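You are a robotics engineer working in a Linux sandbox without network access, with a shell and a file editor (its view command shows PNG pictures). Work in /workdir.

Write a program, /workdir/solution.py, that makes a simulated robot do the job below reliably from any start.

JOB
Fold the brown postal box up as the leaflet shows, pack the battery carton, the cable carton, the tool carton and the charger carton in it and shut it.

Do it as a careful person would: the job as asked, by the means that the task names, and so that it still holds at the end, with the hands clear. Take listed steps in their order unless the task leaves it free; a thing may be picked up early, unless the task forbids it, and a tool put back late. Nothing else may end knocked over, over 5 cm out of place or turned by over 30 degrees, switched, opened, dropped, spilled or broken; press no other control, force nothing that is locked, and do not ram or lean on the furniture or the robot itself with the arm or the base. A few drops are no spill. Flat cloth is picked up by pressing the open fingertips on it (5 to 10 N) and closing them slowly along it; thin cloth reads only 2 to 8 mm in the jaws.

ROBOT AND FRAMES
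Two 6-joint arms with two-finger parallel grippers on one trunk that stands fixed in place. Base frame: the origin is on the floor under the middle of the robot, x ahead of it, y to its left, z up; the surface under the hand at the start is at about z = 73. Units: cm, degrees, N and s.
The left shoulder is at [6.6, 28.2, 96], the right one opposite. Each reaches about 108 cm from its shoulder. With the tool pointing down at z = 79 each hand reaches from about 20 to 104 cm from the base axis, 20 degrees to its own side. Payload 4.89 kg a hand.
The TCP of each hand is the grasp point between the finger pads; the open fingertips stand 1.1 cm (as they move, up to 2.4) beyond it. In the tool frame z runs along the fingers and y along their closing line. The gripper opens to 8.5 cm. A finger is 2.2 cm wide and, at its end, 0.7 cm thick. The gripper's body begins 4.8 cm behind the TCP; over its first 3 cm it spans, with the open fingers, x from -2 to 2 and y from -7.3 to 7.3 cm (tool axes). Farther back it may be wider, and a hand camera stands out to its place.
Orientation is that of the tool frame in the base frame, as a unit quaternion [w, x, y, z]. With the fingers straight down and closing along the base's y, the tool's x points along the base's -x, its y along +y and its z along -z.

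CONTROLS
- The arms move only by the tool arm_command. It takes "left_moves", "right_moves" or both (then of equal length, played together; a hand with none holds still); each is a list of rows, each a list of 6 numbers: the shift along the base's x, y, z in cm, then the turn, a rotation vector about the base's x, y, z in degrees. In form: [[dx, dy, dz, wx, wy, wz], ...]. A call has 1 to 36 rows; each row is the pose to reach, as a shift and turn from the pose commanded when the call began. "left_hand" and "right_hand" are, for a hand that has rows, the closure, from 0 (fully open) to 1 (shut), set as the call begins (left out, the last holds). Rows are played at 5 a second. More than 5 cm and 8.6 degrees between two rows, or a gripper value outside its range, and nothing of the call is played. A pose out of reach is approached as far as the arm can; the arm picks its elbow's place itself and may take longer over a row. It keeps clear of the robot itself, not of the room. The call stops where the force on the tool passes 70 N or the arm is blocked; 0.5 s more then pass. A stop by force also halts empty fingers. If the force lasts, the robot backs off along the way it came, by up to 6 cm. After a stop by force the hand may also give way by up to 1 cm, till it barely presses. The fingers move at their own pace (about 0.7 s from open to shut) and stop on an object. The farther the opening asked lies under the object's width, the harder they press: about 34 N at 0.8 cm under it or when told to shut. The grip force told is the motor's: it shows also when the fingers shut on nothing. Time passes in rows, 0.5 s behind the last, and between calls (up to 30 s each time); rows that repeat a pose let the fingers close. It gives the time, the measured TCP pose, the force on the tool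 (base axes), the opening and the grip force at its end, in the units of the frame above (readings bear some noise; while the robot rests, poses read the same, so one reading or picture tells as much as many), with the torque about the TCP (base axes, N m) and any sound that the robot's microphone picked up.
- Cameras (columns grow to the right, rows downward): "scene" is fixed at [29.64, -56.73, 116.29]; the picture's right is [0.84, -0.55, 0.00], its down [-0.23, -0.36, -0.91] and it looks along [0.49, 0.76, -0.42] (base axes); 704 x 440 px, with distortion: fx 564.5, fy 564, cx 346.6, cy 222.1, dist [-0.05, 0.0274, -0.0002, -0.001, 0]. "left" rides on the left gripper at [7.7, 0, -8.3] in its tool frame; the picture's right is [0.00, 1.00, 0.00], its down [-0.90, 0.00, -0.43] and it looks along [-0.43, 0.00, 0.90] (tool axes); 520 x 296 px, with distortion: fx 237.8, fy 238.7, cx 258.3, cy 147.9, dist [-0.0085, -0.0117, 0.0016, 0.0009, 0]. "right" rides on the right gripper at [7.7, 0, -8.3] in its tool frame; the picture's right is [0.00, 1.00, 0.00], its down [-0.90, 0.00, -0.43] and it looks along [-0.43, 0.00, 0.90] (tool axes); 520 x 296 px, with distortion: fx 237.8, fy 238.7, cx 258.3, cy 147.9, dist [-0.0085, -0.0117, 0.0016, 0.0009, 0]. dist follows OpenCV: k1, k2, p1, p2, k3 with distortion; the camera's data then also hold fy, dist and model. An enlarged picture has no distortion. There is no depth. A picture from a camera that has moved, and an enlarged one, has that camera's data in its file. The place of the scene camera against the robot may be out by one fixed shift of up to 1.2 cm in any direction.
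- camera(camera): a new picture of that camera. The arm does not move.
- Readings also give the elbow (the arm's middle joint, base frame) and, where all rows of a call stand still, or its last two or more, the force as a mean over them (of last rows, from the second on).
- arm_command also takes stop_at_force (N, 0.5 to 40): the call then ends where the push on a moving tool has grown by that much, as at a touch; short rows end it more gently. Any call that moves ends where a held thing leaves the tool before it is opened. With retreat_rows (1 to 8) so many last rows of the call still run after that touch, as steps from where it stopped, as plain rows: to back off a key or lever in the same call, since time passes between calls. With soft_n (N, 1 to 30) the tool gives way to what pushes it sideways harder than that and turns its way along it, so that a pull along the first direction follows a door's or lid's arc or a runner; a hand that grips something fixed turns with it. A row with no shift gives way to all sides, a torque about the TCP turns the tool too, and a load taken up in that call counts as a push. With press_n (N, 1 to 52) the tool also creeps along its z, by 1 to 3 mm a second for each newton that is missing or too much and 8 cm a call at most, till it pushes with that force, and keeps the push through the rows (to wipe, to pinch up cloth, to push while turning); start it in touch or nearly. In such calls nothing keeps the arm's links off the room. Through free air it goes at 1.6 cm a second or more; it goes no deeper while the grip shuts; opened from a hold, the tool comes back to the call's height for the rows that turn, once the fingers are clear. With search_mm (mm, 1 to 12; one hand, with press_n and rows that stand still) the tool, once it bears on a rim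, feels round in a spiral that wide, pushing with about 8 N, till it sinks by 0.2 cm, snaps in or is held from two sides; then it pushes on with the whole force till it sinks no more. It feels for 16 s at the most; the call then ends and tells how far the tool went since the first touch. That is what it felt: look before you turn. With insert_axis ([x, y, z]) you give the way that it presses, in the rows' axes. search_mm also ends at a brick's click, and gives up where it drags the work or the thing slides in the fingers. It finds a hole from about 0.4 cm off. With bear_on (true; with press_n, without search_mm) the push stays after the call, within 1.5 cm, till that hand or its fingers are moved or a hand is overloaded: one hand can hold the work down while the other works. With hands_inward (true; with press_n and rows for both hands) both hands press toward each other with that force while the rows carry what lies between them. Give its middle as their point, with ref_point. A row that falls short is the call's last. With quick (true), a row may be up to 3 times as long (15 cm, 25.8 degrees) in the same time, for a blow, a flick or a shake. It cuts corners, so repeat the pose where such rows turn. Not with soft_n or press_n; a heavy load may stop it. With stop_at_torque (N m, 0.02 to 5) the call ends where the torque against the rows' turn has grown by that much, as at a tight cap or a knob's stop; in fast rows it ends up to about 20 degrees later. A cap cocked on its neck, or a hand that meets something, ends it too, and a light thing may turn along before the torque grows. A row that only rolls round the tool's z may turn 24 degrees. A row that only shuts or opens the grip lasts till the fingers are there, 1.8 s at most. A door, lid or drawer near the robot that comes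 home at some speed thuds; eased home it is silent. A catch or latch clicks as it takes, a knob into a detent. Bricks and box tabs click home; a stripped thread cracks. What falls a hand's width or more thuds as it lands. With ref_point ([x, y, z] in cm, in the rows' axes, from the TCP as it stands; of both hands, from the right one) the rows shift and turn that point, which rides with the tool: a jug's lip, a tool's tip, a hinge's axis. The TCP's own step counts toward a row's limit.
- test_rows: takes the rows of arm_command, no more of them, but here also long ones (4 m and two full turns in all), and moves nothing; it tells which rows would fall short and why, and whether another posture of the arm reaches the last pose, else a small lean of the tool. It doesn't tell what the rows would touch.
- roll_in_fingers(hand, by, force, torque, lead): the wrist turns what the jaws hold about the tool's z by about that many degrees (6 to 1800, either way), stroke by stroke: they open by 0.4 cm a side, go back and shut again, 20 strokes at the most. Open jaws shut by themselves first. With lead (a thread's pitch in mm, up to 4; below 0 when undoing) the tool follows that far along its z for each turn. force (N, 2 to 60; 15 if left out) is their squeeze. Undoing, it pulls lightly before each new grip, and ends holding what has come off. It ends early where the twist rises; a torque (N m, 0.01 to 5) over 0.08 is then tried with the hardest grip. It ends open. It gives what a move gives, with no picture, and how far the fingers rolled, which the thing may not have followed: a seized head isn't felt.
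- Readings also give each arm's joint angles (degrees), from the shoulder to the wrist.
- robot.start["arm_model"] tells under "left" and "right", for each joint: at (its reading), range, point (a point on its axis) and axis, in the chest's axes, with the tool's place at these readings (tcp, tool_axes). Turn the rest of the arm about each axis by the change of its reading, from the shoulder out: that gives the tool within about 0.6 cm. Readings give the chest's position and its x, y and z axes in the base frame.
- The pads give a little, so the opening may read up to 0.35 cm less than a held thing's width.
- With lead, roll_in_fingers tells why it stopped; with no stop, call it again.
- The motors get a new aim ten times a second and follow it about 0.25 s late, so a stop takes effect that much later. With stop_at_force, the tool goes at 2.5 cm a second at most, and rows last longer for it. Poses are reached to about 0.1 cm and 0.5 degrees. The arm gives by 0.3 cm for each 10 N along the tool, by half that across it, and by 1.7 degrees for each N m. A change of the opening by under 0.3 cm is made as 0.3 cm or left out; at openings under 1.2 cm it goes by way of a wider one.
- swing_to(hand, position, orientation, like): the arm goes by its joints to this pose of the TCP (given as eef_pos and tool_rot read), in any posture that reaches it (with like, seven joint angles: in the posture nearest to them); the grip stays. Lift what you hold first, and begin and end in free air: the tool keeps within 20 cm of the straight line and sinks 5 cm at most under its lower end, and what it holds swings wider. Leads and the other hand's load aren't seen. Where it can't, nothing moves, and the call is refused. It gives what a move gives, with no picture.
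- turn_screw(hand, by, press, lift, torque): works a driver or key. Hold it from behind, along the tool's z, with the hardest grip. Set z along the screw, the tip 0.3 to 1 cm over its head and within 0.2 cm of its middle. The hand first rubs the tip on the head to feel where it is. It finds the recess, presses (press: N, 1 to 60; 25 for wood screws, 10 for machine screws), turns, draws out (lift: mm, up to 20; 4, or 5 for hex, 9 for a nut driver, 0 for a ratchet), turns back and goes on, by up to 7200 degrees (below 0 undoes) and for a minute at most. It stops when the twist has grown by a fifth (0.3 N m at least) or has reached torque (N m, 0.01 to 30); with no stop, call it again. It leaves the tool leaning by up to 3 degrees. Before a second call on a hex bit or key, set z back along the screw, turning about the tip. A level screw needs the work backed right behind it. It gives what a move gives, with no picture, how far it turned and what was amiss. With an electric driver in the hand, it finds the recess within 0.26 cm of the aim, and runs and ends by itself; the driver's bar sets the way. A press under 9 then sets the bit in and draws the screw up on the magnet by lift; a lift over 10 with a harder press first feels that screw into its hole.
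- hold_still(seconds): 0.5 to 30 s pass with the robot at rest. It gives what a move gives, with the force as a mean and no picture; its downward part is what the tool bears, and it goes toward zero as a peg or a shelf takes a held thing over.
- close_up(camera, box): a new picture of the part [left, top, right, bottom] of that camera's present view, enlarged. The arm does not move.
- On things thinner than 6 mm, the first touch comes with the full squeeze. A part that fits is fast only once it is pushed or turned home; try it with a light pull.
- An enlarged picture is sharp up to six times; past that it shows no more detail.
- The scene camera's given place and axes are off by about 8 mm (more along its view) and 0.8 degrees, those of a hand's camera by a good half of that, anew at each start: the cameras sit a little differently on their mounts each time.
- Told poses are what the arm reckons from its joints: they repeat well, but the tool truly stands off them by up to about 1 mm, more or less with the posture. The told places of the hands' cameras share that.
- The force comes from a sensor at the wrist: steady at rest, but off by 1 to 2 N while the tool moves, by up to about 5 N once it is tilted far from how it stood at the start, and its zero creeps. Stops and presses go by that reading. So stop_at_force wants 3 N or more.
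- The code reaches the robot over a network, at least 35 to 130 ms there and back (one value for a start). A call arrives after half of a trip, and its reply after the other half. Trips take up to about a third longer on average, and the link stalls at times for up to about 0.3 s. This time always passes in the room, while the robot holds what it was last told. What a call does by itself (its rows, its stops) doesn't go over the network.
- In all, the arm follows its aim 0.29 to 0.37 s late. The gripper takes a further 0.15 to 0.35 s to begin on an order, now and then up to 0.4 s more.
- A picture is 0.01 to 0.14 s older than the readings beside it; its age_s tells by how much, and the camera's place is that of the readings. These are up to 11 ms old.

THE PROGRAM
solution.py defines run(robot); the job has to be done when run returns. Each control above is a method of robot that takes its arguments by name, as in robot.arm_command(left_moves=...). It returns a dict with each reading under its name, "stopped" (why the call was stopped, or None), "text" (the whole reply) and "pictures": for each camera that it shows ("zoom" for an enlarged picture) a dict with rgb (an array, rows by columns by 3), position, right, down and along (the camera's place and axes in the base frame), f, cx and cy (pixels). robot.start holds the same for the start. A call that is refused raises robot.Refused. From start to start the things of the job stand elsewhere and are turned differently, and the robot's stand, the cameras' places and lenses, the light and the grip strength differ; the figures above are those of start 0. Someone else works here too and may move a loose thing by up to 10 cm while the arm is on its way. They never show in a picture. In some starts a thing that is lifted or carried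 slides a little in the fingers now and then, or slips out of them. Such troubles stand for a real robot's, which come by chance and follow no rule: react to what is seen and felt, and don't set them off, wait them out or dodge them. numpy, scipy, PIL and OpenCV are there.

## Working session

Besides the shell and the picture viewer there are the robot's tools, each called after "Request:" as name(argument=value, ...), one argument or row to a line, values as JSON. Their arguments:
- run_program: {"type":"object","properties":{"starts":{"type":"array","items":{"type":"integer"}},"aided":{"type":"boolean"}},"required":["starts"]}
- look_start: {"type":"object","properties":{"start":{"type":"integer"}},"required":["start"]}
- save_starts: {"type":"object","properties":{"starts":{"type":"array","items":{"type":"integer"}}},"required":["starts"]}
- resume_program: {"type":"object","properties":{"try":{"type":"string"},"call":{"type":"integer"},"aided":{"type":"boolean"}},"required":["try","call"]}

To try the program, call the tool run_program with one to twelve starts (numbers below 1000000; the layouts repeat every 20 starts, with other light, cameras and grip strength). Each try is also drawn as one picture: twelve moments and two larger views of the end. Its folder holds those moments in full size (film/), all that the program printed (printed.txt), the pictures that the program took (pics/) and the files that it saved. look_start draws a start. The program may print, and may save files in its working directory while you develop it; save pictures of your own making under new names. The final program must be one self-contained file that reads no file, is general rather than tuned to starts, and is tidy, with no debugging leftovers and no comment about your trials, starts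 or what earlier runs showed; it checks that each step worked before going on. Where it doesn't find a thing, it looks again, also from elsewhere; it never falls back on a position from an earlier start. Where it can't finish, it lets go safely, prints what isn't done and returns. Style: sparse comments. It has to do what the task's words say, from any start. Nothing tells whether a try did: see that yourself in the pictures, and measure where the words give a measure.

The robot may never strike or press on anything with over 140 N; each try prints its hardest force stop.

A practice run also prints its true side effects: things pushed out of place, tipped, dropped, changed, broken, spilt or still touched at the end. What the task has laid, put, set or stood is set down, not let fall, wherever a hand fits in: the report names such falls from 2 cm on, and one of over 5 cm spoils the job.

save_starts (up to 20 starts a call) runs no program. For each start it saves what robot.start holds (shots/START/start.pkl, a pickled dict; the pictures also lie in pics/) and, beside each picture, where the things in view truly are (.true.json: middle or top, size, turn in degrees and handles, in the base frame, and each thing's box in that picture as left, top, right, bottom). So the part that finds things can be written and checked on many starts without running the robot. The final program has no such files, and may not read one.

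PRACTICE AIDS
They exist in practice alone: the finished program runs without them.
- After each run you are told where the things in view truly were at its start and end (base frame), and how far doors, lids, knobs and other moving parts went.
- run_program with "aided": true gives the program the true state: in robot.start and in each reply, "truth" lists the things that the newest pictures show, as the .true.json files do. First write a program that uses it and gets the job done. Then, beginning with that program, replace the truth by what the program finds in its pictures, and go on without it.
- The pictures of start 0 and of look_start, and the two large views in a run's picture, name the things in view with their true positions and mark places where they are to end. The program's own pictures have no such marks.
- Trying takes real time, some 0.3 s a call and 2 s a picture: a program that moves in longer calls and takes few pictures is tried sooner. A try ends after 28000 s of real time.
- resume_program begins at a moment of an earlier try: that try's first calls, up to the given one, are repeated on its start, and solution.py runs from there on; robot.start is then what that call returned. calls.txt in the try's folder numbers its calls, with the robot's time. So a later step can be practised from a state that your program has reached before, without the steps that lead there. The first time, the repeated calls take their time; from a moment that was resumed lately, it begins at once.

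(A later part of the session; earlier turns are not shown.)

```bash
cd /workdir && ls -R runs/002_start2; cat runs/002_start2/calls.txt | cut -c1-200; python3 -c "
import pickle,cv2,numpy as np
o=pickle.load(open('runs/002_start2/out.pkl','rb'))
ims=[cv2.resize(list(r['pictures'].values())[0]['rgb'][::-1,::-1],(520,296)) for r in o]
cv2.imwrite('tmp/a.png',np.vstack([np.hstack([ims[0],ims[1]]),np.hstack([ims[7],ims[6]]),np.hstack([ims[5],ims[4]]),np.hstack([ims[3],ims[2]])])[:,:,::-1])
cv2.imwrite('tmp/b.png',np.vstack([np.hstack([ims[8],ims[9]]),np.hstack([ims[11],ims[10]])])[:,:,::-1])
"
```

```text
runs/002_start2:
calls.txt
film
film.png
out.pkl
pics
printed.txt
solution.py

runs/002_start2/film:
00_0s.png
01_0s.png
02_0s.png
03_6s.png
04_6s.png
05_6s.png
06_6s.png
07_6s.png
08_6s.png
09_7s.png
10_7s.png
11_7s.png

runs/002_start2/pics:
000_left.json
000_left.png
000_right.json
000_right.png
000_scene.json
000_scene.png
003_right.json
003_right.png
004_zoom.json
004_zoom.png
005_zoom.json
005_zoom.png
006_zoom.json
006_zoom.png
007_zoom.json
007_zoom.png
008_zoom.json
008_zoom.png
009_zoom.json
009_zoom.png
010_zoom.json
010_zoom.png
013_right.json
013_right.png
014_zoom.json
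014_zoom.png
015_zoom.json
015_zoom.png
016_zoom.json
016_zoom.png
1 1.6 s arm_command
2 3.3 s arm_command
3 3.4 s camera
4 3.5 s close_up
5 3.6 s close_up
6 3.7 s close_up
7 3.8 s close_up
8 4.0 s close_up
9 4.0 s close_up
10 4.2 s close_up
11 6.5 s arm_command
12 6.6 s camera
13 6.7 s close_up
14 6.8 s close_up
15 6.9 s close_up
```

View /workdir/tmp/a.png

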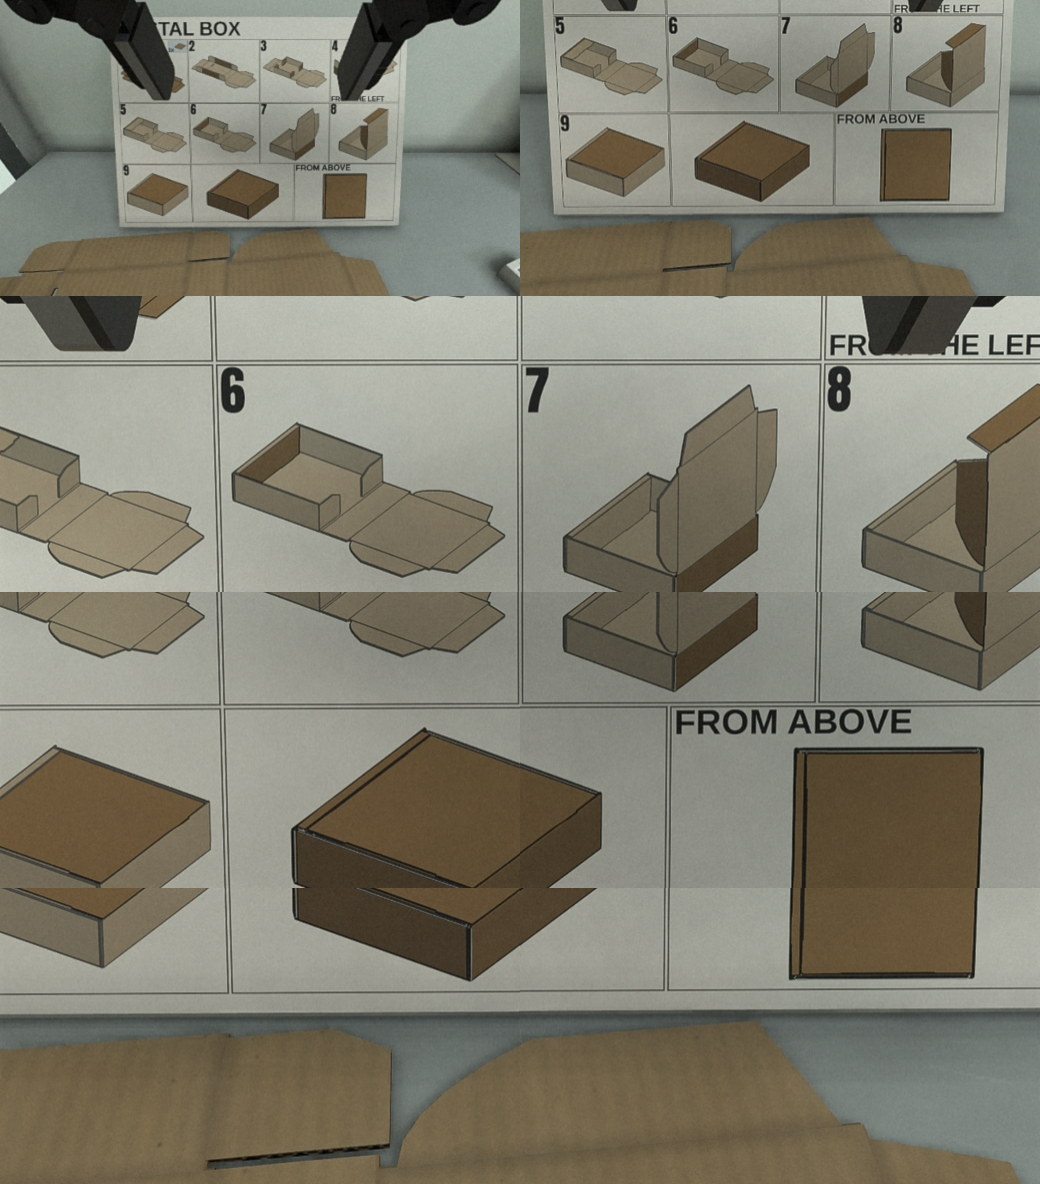

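View /workdir/tmp/b.png

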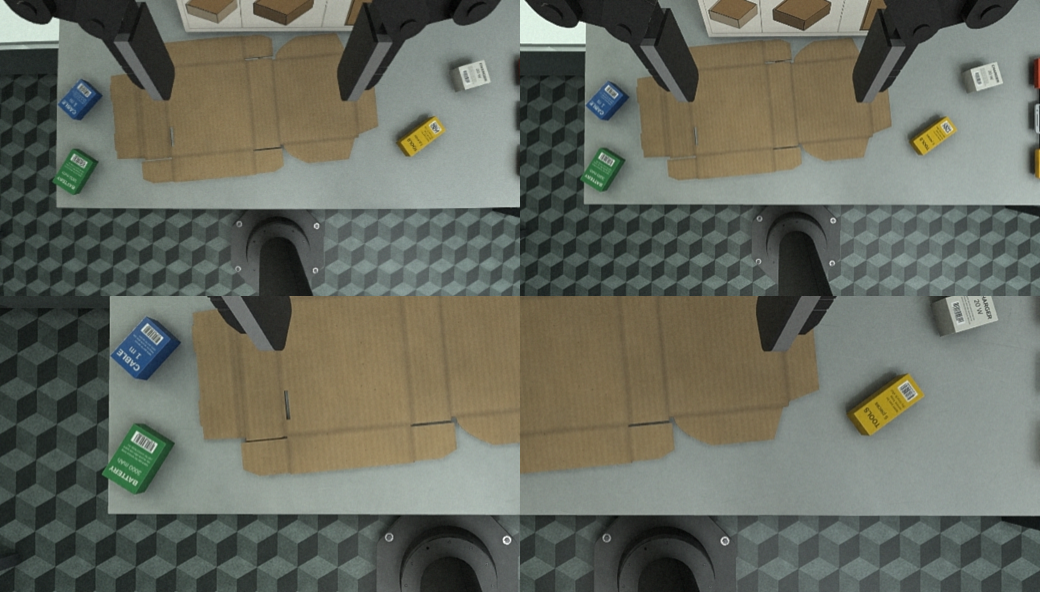

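View /workdir/runs/002_start2/film.png

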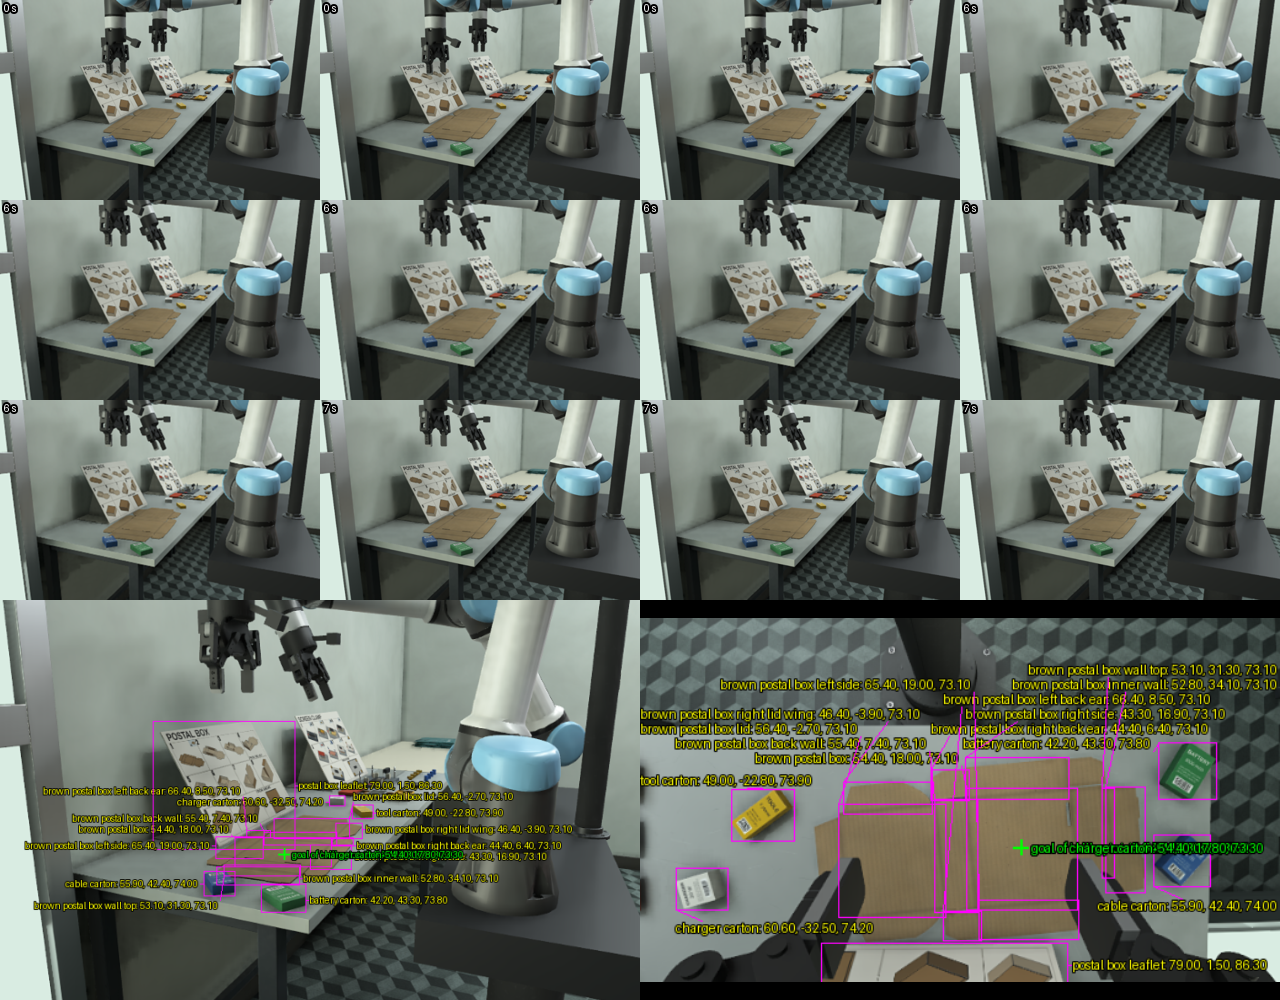

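```bash
cd /workdir && cat > solution.py <<'EOF'
import numpy as np, cv2, pickle
def run(robot):
    s=robot.start
    def go(hand,target,rot=(0,0,0),**kw):
        cur=np.array(state[hand]); d=np.array(target)-cur
        n=int(max(np.linalg.norm(d)/4,np.linalg.norm(rot)/7))+1
        rows=[[*(d*(i+1)/n),*(np.array(rot)*(i+1)/n)] for i in range(n)]
        rows=[[float(v) for v in r] for r in rows]
        r=robot.arm_command(**{hand+'_moves':rows+[rows[-1]]*4},**kw)
        state[hand]=target
        return r
    def proj(p,X):
        d=np.array(X)-p['position']; z=d@p['along']
        return np.array([p['cx']+p['f']*(d@p['right'])/z,p['cy']+p['f']*(d@p['down'])/z])
    def zoom(cam,p,X,w):
        u=proj(p,X); h=w*296/520
        l=int(np.clip(u[0]-w/2,0,520-w)); t=int(np.clip(u[1]-h/2,0,296-h))
        return robot.close_up(camera=cam,box=[l,t,l+w,t+int(h)])
    state={'left':s['left_eef_pos'],'right':s['right_eef_pos']}
    go('left',[50,45,110])
    go('right',[60,1.5,112],(0,-20,0))
    r=robot.camera(camera='right'); p=r['pictures']['right']
    out={'leaf':[r]}
    for y in (16,6,-4,-13):
        out['leaf'].append(zoom('right',p,[81,y,92.5],88))
    for y in (16,6,-4,-13):
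        out['leaf'].append(zoom('right',p,[77,y,85],88))
    go('right',[58,8,110],(0,45,0))
    out['top']=[]
    for (x,y) in ((62,27),(62,10),(62,-6),(52,27),(52,10),(52,-6)):
        go('right',[x,y,88])
        r=robot.camera(camera='right'); p=r['pictures']['right']; out['top'].append(r)
    pickle.dump(out,open('out.pkl','wb'))
    go('right',[50,-12,100],(0,-25,0))
    go('right',[50,-12,100],(0,0,90))
    go('right',[50,-5,104],(65,0,0))
    out['grip']=[]
    go('left',[50,18,90])
    for g in (0,0.5,1):
        a=go('left',[50,18,90],left_hand=g)
        out['grip'].append((a,robot.close_up(camera='right',box=[130,20,390,200])))
    go('left',[50,18,90],(0,0,-90))
    for g in (0,0.5,0.75,1):
        a=go('left',[50,18,90],left_hand=g)
        print(g,a['left_grip_width'],a['left_eef_pos'])
        out['grip'].append((a,robot.close_up(camera='right',box=[130,20,390,200])))
    out['grip'].append((a,robot.camera(camera='right')))
    pickle.dump(out,open('out.pkl','wb'))
EOF
```

```text
(no output)
```

Request:
run_program(
  starts=[2],
  aided=true,
)

```text
start 2: the program ran to its end; ended at 58 s after 44 calls; force stops 0; side effects: none; picture: runs/003_start2/film.png
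truly, at the start (base frame, cm): brown postal box middle [54.4, 18.0, 73.1], turned -174.0 degrees; battery carton middle [42.2, 43.3, 73.8], turned 58.0 degrees; brown postal box inside top [54.4, 17.8, 73.3], turned -174.0 degrees; cable carton middle [55.9, 42.4, 74.0], turned 48.0 degrees; tool carton middle [49.0, -22.8, 73.9], turned 36.0 degrees; charger carton middle [60.6, -32.5, 74.2], turned -164.0 degrees; brown postal box inner wall middle [52.8, 34.1, 73.1], turned to 0.0 degrees (shut 90.0, open 0.0); brown postal box wall top middle [53.1, 31.3, 73.1], turned to -0.0 degrees (shut 90.0, open 0.0); brown postal box front wall middle [53.4, 28.6, 73.1], turned to -0.0 degrees (shut 90.0, open 0.0); brown postal box left front ear middle [64.4, 29.7, 73.1], turned to -0.0 degrees (shut 90.0, open 0.0); brown postal box right front ear middle [42.3, 27.6, 73.1], turned to -0.0 degrees (shut 90.0, open 0.0); brown postal box lid middle [56.4, -2.7, 73.1], turned to 0.0 degrees (shut 90.0, open 0.0); brown postal box left side middle [65.4, 19.0, 73.1], turned to 0.0 degrees (shut 90.0, open 0.0); brown postal box lid flap middle [57.3, -12.3, 73.1], turned to 0.0 degrees (shut 90.0, open 0.0); postal box leaflet middle [79.0, 1.5, 86.3], turned -89.0 degrees; brown postal box right lid wing middle [46.4, -3.9, 73.1], turned to 0.0 degrees (shut 90.0, open 0.0)
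truly, at the end (base frame, cm): brown postal box middle [54.4, 18.0, 73.1], turned -174.0 degrees; battery carton middle [42.2, 43.3, 73.8], turned 58.0 degrees; brown postal box inside top [54.4, 17.8, 73.3], turned -174.0 degrees; cable carton middle [55.9, 42.4, 74.0], turned 48.0 degrees; tool carton middle [49.0, -22.8, 73.9], turned 36.0 degrees; charger carton middle [60.6, -32.5, 74.2], turned -164.0 degrees; brown postal box right side middle [43.3, 16.9, 73.1], turned to 0.0 degrees (shut 90.0, open 0.0); brown postal box front wall middle [53.4, 28.6, 73.1], turned to -0.0 degrees (shut 90.0, open 0.0); brown postal box back wall middle [55.4, 7.4, 73.1], turned to -0.0 degrees (shut 90.0, open 0.0); brown postal box right front ear middle [42.3, 27.6, 73.1], turned to -0.0 degrees (shut 90.0, open 0.0); brown postal box right back ear middle [44.4, 6.4, 73.1], turned to 0.0 degrees (shut 90.0, open 0.0); brown postal box wall top middle [53.1, 31.3, 73.1], turned to -0.0 degrees (shut 90.0, open 0.0); brown postal box left side middle [65.4, 19.0, 73.1], turned to 0.0 degrees (shut 90.0, open 0.0); brown postal box inner wall middle [52.8, 34.1, 73.1], turned to 0.0 degrees (shut 90.0, open 0.0); brown postal box left front ear middle [64.4, 29.7, 73.1], turned to -0.0 degrees (shut 90.0, open 0.0); brown postal box left back ear middle [66.4, 8.5, 73.1], turned to 0.0 degrees (shut 90.0, open 0.0)
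truly, parts that move: brown postal box inner wall turns from 90 (shut) to 0 (open) degrees: 0 at the start, 0 to 0 on the way, 0 at the end; brown postal box wall top turns from 90 (shut) to 0 (open) degrees: -0 at the start, -0 to -0 on the way, -0 at the end; brown postal box front wall turns from 90 (shut) to 0 (open) degrees: -0 at the start, -0 to -0 on the way, -0 at the end; brown postal box left front ear turns from 90 (shut) to 0 (open) degrees: -0 at the start, -0 to -0 on the way, -0 at the end; brown postal box right front ear turns from 90 (shut) to 0 (open) degrees: -0 at the start, -0 to -0 on the way, -0 at the end; brown postal box lid turns from 90 (shut) to 0 (open) degrees: 0 at the start, 0 to 0 on the way, 0 at the end; brown postal box left side turns from 90 (shut) to 0 (open) degrees: 0 at the start, 0 to 0 on the way, 0 at the end; brown postal box lid flap turns from 90 (shut) to 0 (open) degrees: 0 at the start, 0 to 0 on the way, 0 at the end
0 8.52 [50.03, 17.99, 90.03]
0.5 4.28 [50.03, 17.99, 90.03]
0.75 2.16 [50.03, 17.99, 90.03]
1 0.0 [50.03, 17.99, 90.03]
```

```bash
cd /workdir && python3 -c "
import pickle,cv2,numpy as np
o=pickle.load(open('runs/003_start2/out.pkl','rb'))
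f=lambda r: cv2.resize(list(r['pictures'].values())[0]['rgb'][::-1,::-1],(520,296))
ims=[f(r) for r in o['leaf']]
cv2.imwrite('tmp/a.png',np.vstack([np.hstack(ims[1:4]),np.hstack(ims[4:7]),np.hstack([ims[7],ims[8],ims[0]])])[:,:,::-1])
ims=[f(r[1]) for r in o['grip']]
cv2.imwrite('tmp/b.png',np.vstack([np.hstack(ims[0:3]),np.hstack(ims[3:6]),np.hstack([ims[6],ims[7],ims[7]*0])])[:,:,::-1])
"
```

```text
(no output)
```

View /workdir/tmp/a.png

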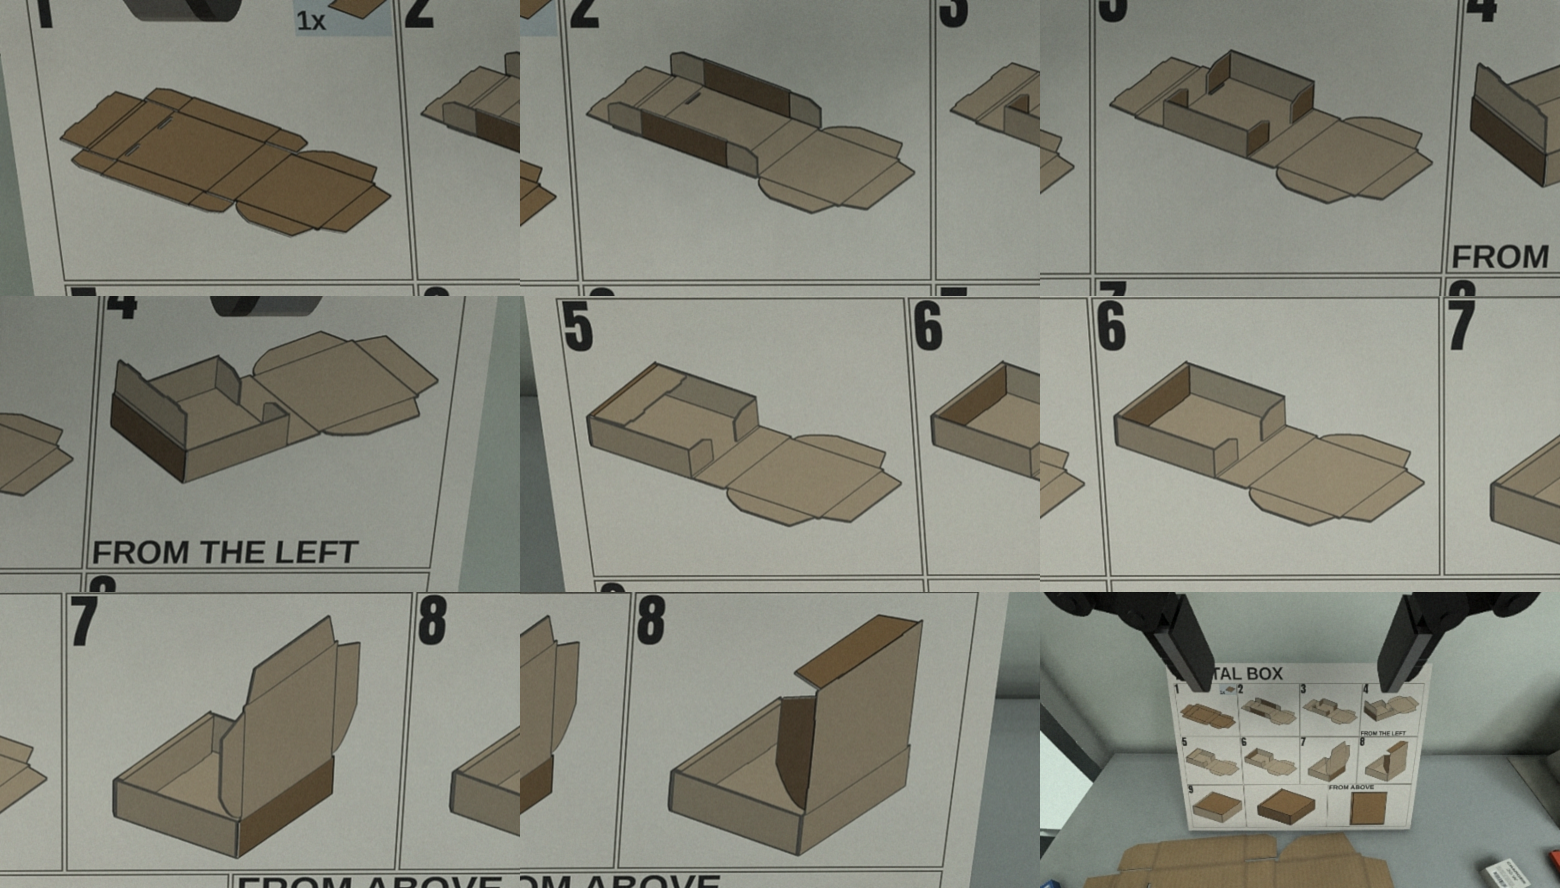

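View /workdir/tmp/b.png

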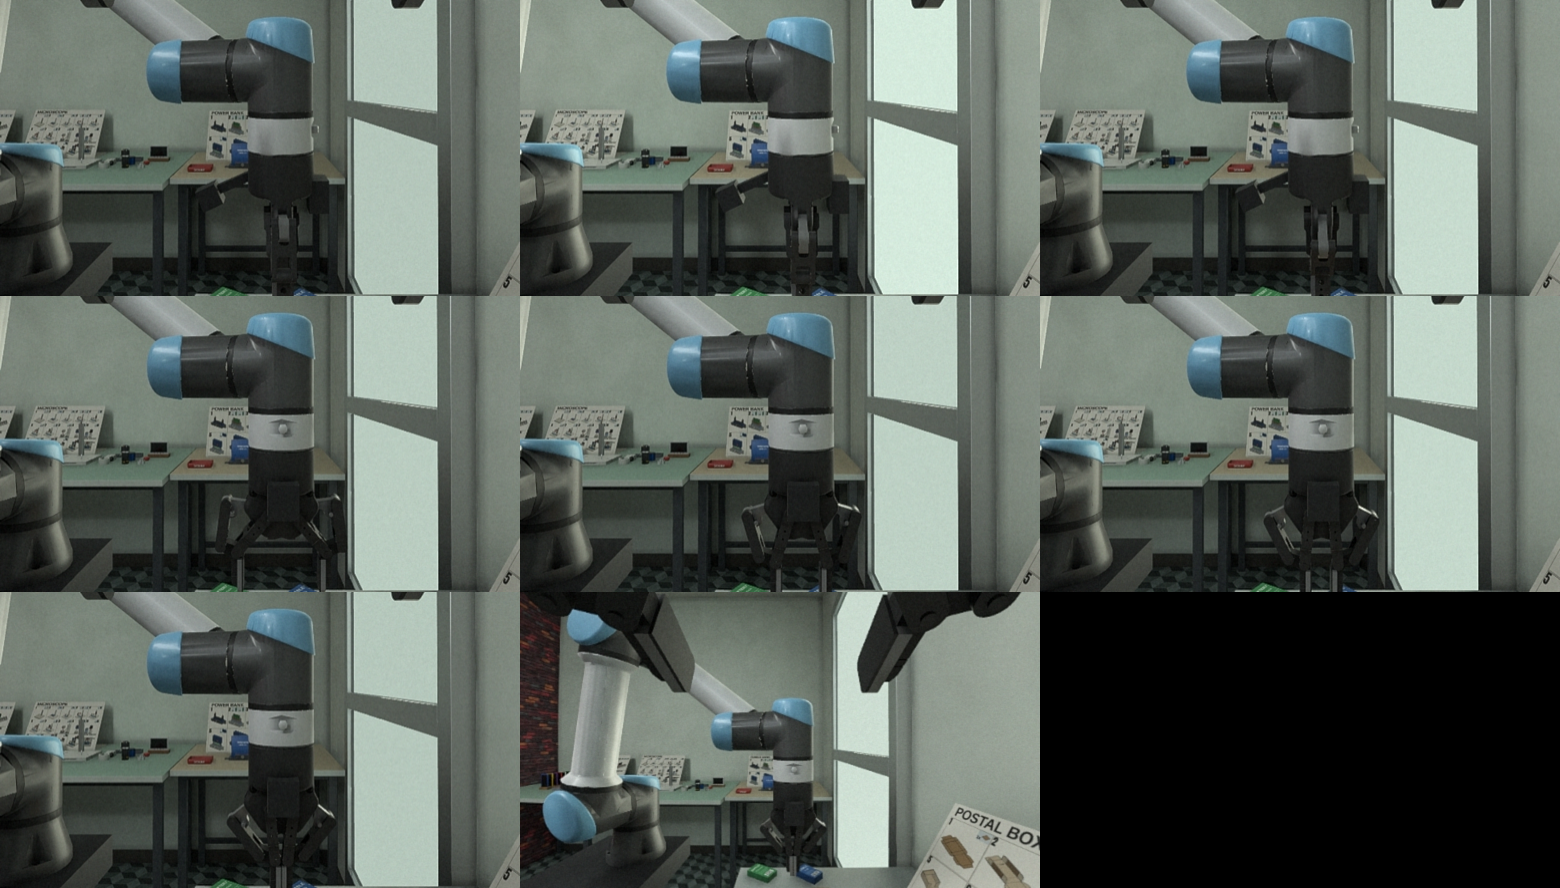

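```bash
cd /workdir && cat > tmp/geo.py <<'EOF'
import json,pickle,cv2,numpy as np
acc={}
for s in range(20):
    T={}
    for c in ['scene','left','right']:
        for t in json.load(open(f'shots/{s}/pics/000_{c}.true.json'))['things']: T[t['name']]=t
    b=T['brown postal box']; c=np.array(b['centre'])
    # yaw from far parts
    far=[n for n in ('lid flap','lid') if 'brown postal box '+n in T]
    if not far or 'brown postal box inner wall' not in T: continue
    d=np.array(T['brown postal box '+far[0]]['centre'])-np.array(T['brown postal box inner wall']['centre'])
    a=np.arctan2(d[1],d[0])-np.pi/2
    R=np.array([[np.cos(a),np.sin(a),0],[-np.sin(a),np.cos(a),0],[0,0,1]])
    for n,t in T.items():
        if 'moves' in t:
            acc.setdefault(n[17:],[]).append(np.r_[R@(np.array(t['centre'])-c),R@(np.array(t['pivot'])-c),R@np.array(t['axis']),R@(np.array(t.get('handles',[c])[0])-c)])
np.set_printoptions(precision=2,suppress=True,linewidth=200)
for n,v in sorted(acc.items()): print(f'{n:18s}',len(v),np.mean(v,0))
o=pickle.load(open('runs/003_start2/out.pkl','rb'))
def proj(p,X):
    d=X-p['position']; z=d@p['along']; x=(d@p['right'])/z; y=(d@p['down'])/z
    k1,k2,p1,p2,k3=p.get('dist',np.zeros(5)); r2=x*x+y*y; g=1+k1*r2+k2*r2*r2
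    xd=x*g+2*p1*x*y+p2*(r2+2*x*x); yd=y*g+p1*(r2+2*y*y)+2*p2*x*y
    return p['cx']+p['f']*xd,p['cy']+p.get('fy',p['f'])*yd,r2
S=30
a=np.radians(-174.45)
v,u=np.meshgrid(np.arange(-20,34,1/S),np.arange(-15,15,1/S))
X=np.stack([54.4+u*np.cos(a)-v*np.sin(a),18+u*np.sin(a)+v*np.cos(a),73.3+0*u],-1)
best=np.full(u.shape,1e9); out=np.zeros(u.shape+(3,),np.uint8)
for r in o['top']:
    p=r['pictures']['right']; x,y,r2=proj(p,X)
    im=cv2.remap(p['rgb'],x.astype('f4'),y.astype('f4'),cv2.INTER_CUBIC)
    sc=r2+((y>190)|(y<2)|(x<2)|(x>517))*100
    m=sc<best; out[m]=im[m]; best[m]=sc[m]
for k in range(-20,34,2):
    cv2.line(out,(int((k+20)*S),0),(int((k+20)*S),12),(255,0,0)); cv2.putText(out,str(k),(int((k+20)*S)-6,26),0,.4,(255,0,0))
for k in range(-14,15,2):
    cv2.line(out,(0,int((k+15)*S)),(12,int((k+15)*S)),(255,0,0)); cv2.putText(out,str(k),(14,int((k+15)*S)+4),0,.4,(255,0,0))
    for j in range(-20,34,2): out[int((k+15)*S),int((j+20)*S)]=(255,0,0)
cv2.imwrite('tmp/a.png',out[:,:,::-1])
EOF
python3 tmp/geo.py; pip list 2>/dev/null; which gcc g++ cc
```

```text
back wall          10 [ 0.01 10.62  0.    0.03  8.16  0.    1.   -0.    0.    0.    0.    0.  ]
front wall         17 [  0.   -10.63  -0.01   0.    -8.17  -0.01  -1.    -0.     0.     0.     0.     0.  ]
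inner wall         20 [  0.01 -16.17  -0.01   0.   -13.76  -0.01  -1.    -0.     0.    -0.   -17.77  -0.01]
left back ear      7 [-11.08  10.56   0.   -11.19   7.8    0.     1.    -0.     0.   -10.11  12.66   0.  ]
left front ear     14 [-11.09 -10.74   0.   -11.17  -7.82   0.    -1.    -0.     0.   -10.12 -13.02   0.  ]
left lid wing      11 [-10.07  21.05   0.    -8.18  20.74   0.     0.     1.     0.   -11.5   22.17   0.  ]
left side          6 [-11.11  -0.01   0.    -8.65  -0.     0.     0.     1.     0.     0.     0.     0.  ]
lid                20 [-0.01 20.72 -0.01 -0.   13.05 -0.01  1.    0.    0.    0.    0.    0.  ]
lid flap           19 [ 0.01 30.37 -0.01 -0.   28.35 -0.01  1.    0.    0.    0.   31.65 -0.01]
right back ear     8 [11.09 10.56  0.   11.17  7.85  0.    1.    0.    0.   10.68 12.67  0.  ]
right front ear    11 [ 11.1  -10.76   0.    11.18  -7.81   0.    -1.    -0.     0.    10.68 -13.02   0.  ]
right lid wing     17 [10.09 21.03 -0.01  8.2  20.73 -0.01  0.   -1.    0.   11.49 22.16 -0.01]
right side         3 [11.15  0.03  0.    8.64  0.02  0.    0.   -1.    0.    0.    0.    0.  ]
wall top           17 [ -0.01 -13.42  -0.01   0.   -13.07  -0.01  -1.    -0.     0.     0.     0.     0.  ]which: no gcc in (/usr/local/sbin:/usr/local/bin:/usr/sbin:/usr/bin:/sbin:/bin)
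which: no g++ in (/usr/local/sbin:/usr/local/bin:/usr/sbin:/usr/bin:/sbin:/bin)
which: no cc in (/usr/local/sbin:/usr/local/bin:/usr/sbin:/usr/bin:/sbin:/bin)
```

View /workdir/tmp/a.png

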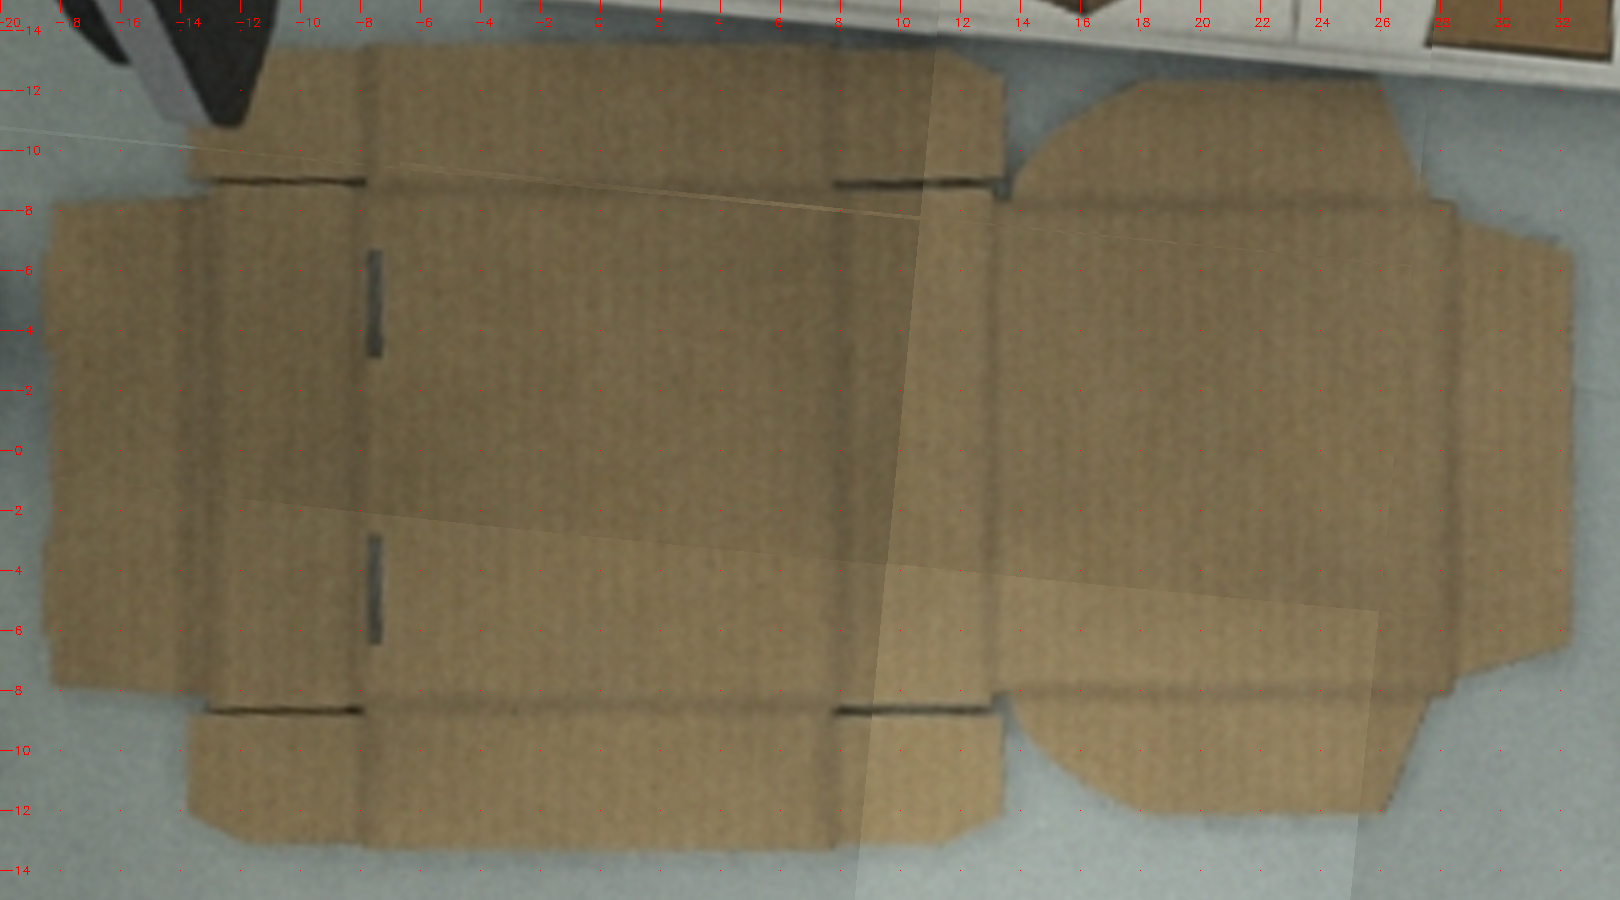

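```bash
cd /workdir
mkdir -p dev && cat > dev/lib0.py <<'EOF'
import numpy as np, cv2, pickle
from scipy.spatial.transform import Rotation as Rot
np.set_printoptions(precision=2,suppress=True,linewidth=200)
def unit(v):
    v=np.array(v,float); return v/np.linalg.norm(v)
def frame(z,x):
    z=unit(z); x=np.array(x,float); x=unit(x-z*(x@z)); return np.column_stack([x,np.cross(z,x),z])
def quat(q): return Rot.from_quat([q[1],q[2],q[3],q[0]]).as_matrix()
def rv(R): return np.degrees(Rot.from_matrix(R).as_rotvec())
def rm(v): return Rot.from_rotvec(np.radians(v)).as_matrix()
DOWN=frame([0,0,-1],[-1,0,0])
SH={'left side':'Ls','right side':'Rs','left front ear':'LFe','right front ear':'RFe','left back ear':'LBe','right back ear':'RBe','front wall':'F','wall top':'T','inner wall':'I','back wall':'B','lid':'Lid','left lid wing':'Lw','right lid wing':'Rw','lid flap':'Fl'}
class Bot:
    def __init__(s,robot):
        s.r=robot; s.last=robot.start; s.cmd={}; s.T={}; s.n=0
        for h in ('left','right'): s.sync(h)
        s.note(robot.start)
    def note(s,r):
        for t in r.get('truth',{}).get('things',[]) if isinstance(r.get('truth'),dict) else r.get('truth',[]): s.T[t['name']]=t; t['n']=s.n
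    def call(s,name,**kw):
        r=getattr(s.r,name)(**kw); s.n+=1; s.note(r)
        if 'left_eef_pos' in r: s.last=r
        return r
    def pose(s,h): return np.array(s.last[h+'_eef_pos']),quat(s.last[h+'_tool_rot'])
    def force(s,h): return np.array(s.last[h+'_ft_force'])
    def sync(s,h): s.cmd[h]=s.pose(h)
    def state(s,tag=''):
        b=s.T['brown postal box']
        extra=[l for l in s.last['text'].split('\n') if not l.startswith(('left','right','chest','clock'))]
        print(f"#{s.n} t={s.last['clock']} {tag} box",b['centre'],b['yaw'],b['tilt'],' '.join(f"{v}={s.T['brown postal box '+k]['now']:.0f}"+('' if s.T['brown postal box '+k]['n']==s.n else '?') for k,v in SH.items() if 'brown postal box '+k in s.T and abs(s.T['brown postal box '+k]['now'])>0.5),'FL',s.force('left'),'FR',s.force('right'),*extra)
    def move(s,left=None,right=None,step=4.0,turn=7.5,hold=0,**kw):
        P={h:(p if isinstance(p,list) else [p]) for h,p in (('left',left),('right',right)) if p is not None}
        m=max(len(p) for p in P.values())
        rows={h:[] for h in P}; cur={h:s.cmd[h] for h in P}
        for i in range(m):
            tg={h:(np.array(P[h][min(i,len(P[h])-1)][0],float),P[h][min(i,len(P[h])-1)][1]) for h in P}
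            n=max(1,*[int(np.ceil(max(np.linalg.norm(tg[h][0]-cur[h][0])/step,np.linalg.norm(rv(tg[h][1]@cur[h][1].T))/turn))) for h in P])
            for h in P:
                w=rv(tg[h][1]@cur[h][1].T)
                rows[h]+=[(cur[h][0]+(tg[h][0]-cur[h][0])*k/n,rm(w*k/n)@cur[h][1]) for k in range(1,n+1)]
                cur[h]=tg[h]
        for h in P: rows[h]+=[rows[h][-1]]*hold
        N=len(next(iter(rows.values())))
        for a in range(0,N,36):
            args={h+'_moves':[[float(x) for x in (*(p-s.cmd[h][0]),*rv(R@s.cmd[h][1].T))] for p,R in rows[h][a:a+36]] for h in P}
            r=s.call('arm_command',**args,**kw)
            for h in P: s.cmd[h]=rows[h][a:a+36][-1]
            if r['stopped'] or 'press_n' in kw:
                for h in P: s.sync(h)
                if r['stopped']: break
        return r
    def box(s):
        b=s.T['brown postal box']; a=np.radians(b['yaw'])
        return np.array([*b['centre'][:2],73.0]),rm([0,0,b['yaw']])
def proj(p,X):
    d=np.array(X)-p['position']; z=d@p['along']
    return np.array([p['cx']+p['f']*(d@p['right'])/z,p['cy']+p['f']*(d@p['down'])/z])
def zoom(b,cam,X,w):
    if cam=='scene': p=b.r.start['pictures'].get('scene') or b.call('camera',camera='scene')['pictures']['scene']; W,H=704,440
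    else:
        t,R=b.pose(cam); W,H=520,296
        p=dict(position=t+R@[7.7,0,-8.3],right=R@[0,1,0],down=R@[-.902,0,-.43],along=R@[-.43,0,.902],f=238,cx=259,cy=148)
    u=proj(p,X); h=w*H/W
    l=int(np.clip(u[0]-w/2,0,W-w)); t=int(np.clip(u[1]-h/2,0,H-h))
    return b.call('close_up',camera=cam,box=[l,t,l+w,t+int(h)])
EOF
cat > dev/e1.py <<'EOF'
def run(robot):
    b=Bot(robot); o,B=b.box()
    W=lambda u,v,z: o+B@[u,v,z]
    b.state()
    b.move(left=(W(0,20,8),DOWN),right=(W(-16,-2,8),DOWN),left_hand=1,right_hand=1)
    r=b.move(right=(W(-16,-2,1),DOWN),step=.2,stop_at_force=4); print(r['text'])
    b.move(right=(W(-16,-2,3),DOWN)); print(b.pose('right')[0],W(-16,-2,3))
    b.move(left=(W(0,20,3.2),DOWN))
    r=b.move(left=b.cmd['left'],hold=8,press_n=15,bear_on=True); print(r['text'])
    for z in (2.7,2.6,2.5,2.4,2.3,2.2):
        b.move(right=(W(-16,-2,z),DOWN),hold=2); print(z,b.pose('right')[0],b.force('right'))
    b.move(right=(W(-16,-2,2.5),DOWN),hold=2)
    zoom(b,'scene',W(-8,0,3),120)
    for u in (-14.9,-14.7,-14.6,-14.5):
        b.move(right=(W(u,-2,2.5),DOWN),hold=2); b.state(u); print(b.pose('right')[0])
    L=4.75
    for a in (5,10,15,20,30,40,50,60):
        t=np.radians(a)
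        b.move(right=(W(-8.65-L*np.cos(t)-1.1,-2,2.5+L*np.sin(t)*(1 if a<30 else .7)),DOWN),step=.2,hold=2); b.state(a)
    zoom(b,'scene',W(-8,0,3),120)
    for u in (-9.9,-14,-8.9,-14,-7,-14,-14):
        b.move(right=(W(u,-2,5.2),DOWN),step=.5,hold=3); b.state(u)
    zoom(b,'scene',W(-8,0,3),120)
    b.call('hold_still',seconds=10); b.state()
EOF
cat dev/lib0.py dev/e1.py > solution.py
```

```text
(no output)
```

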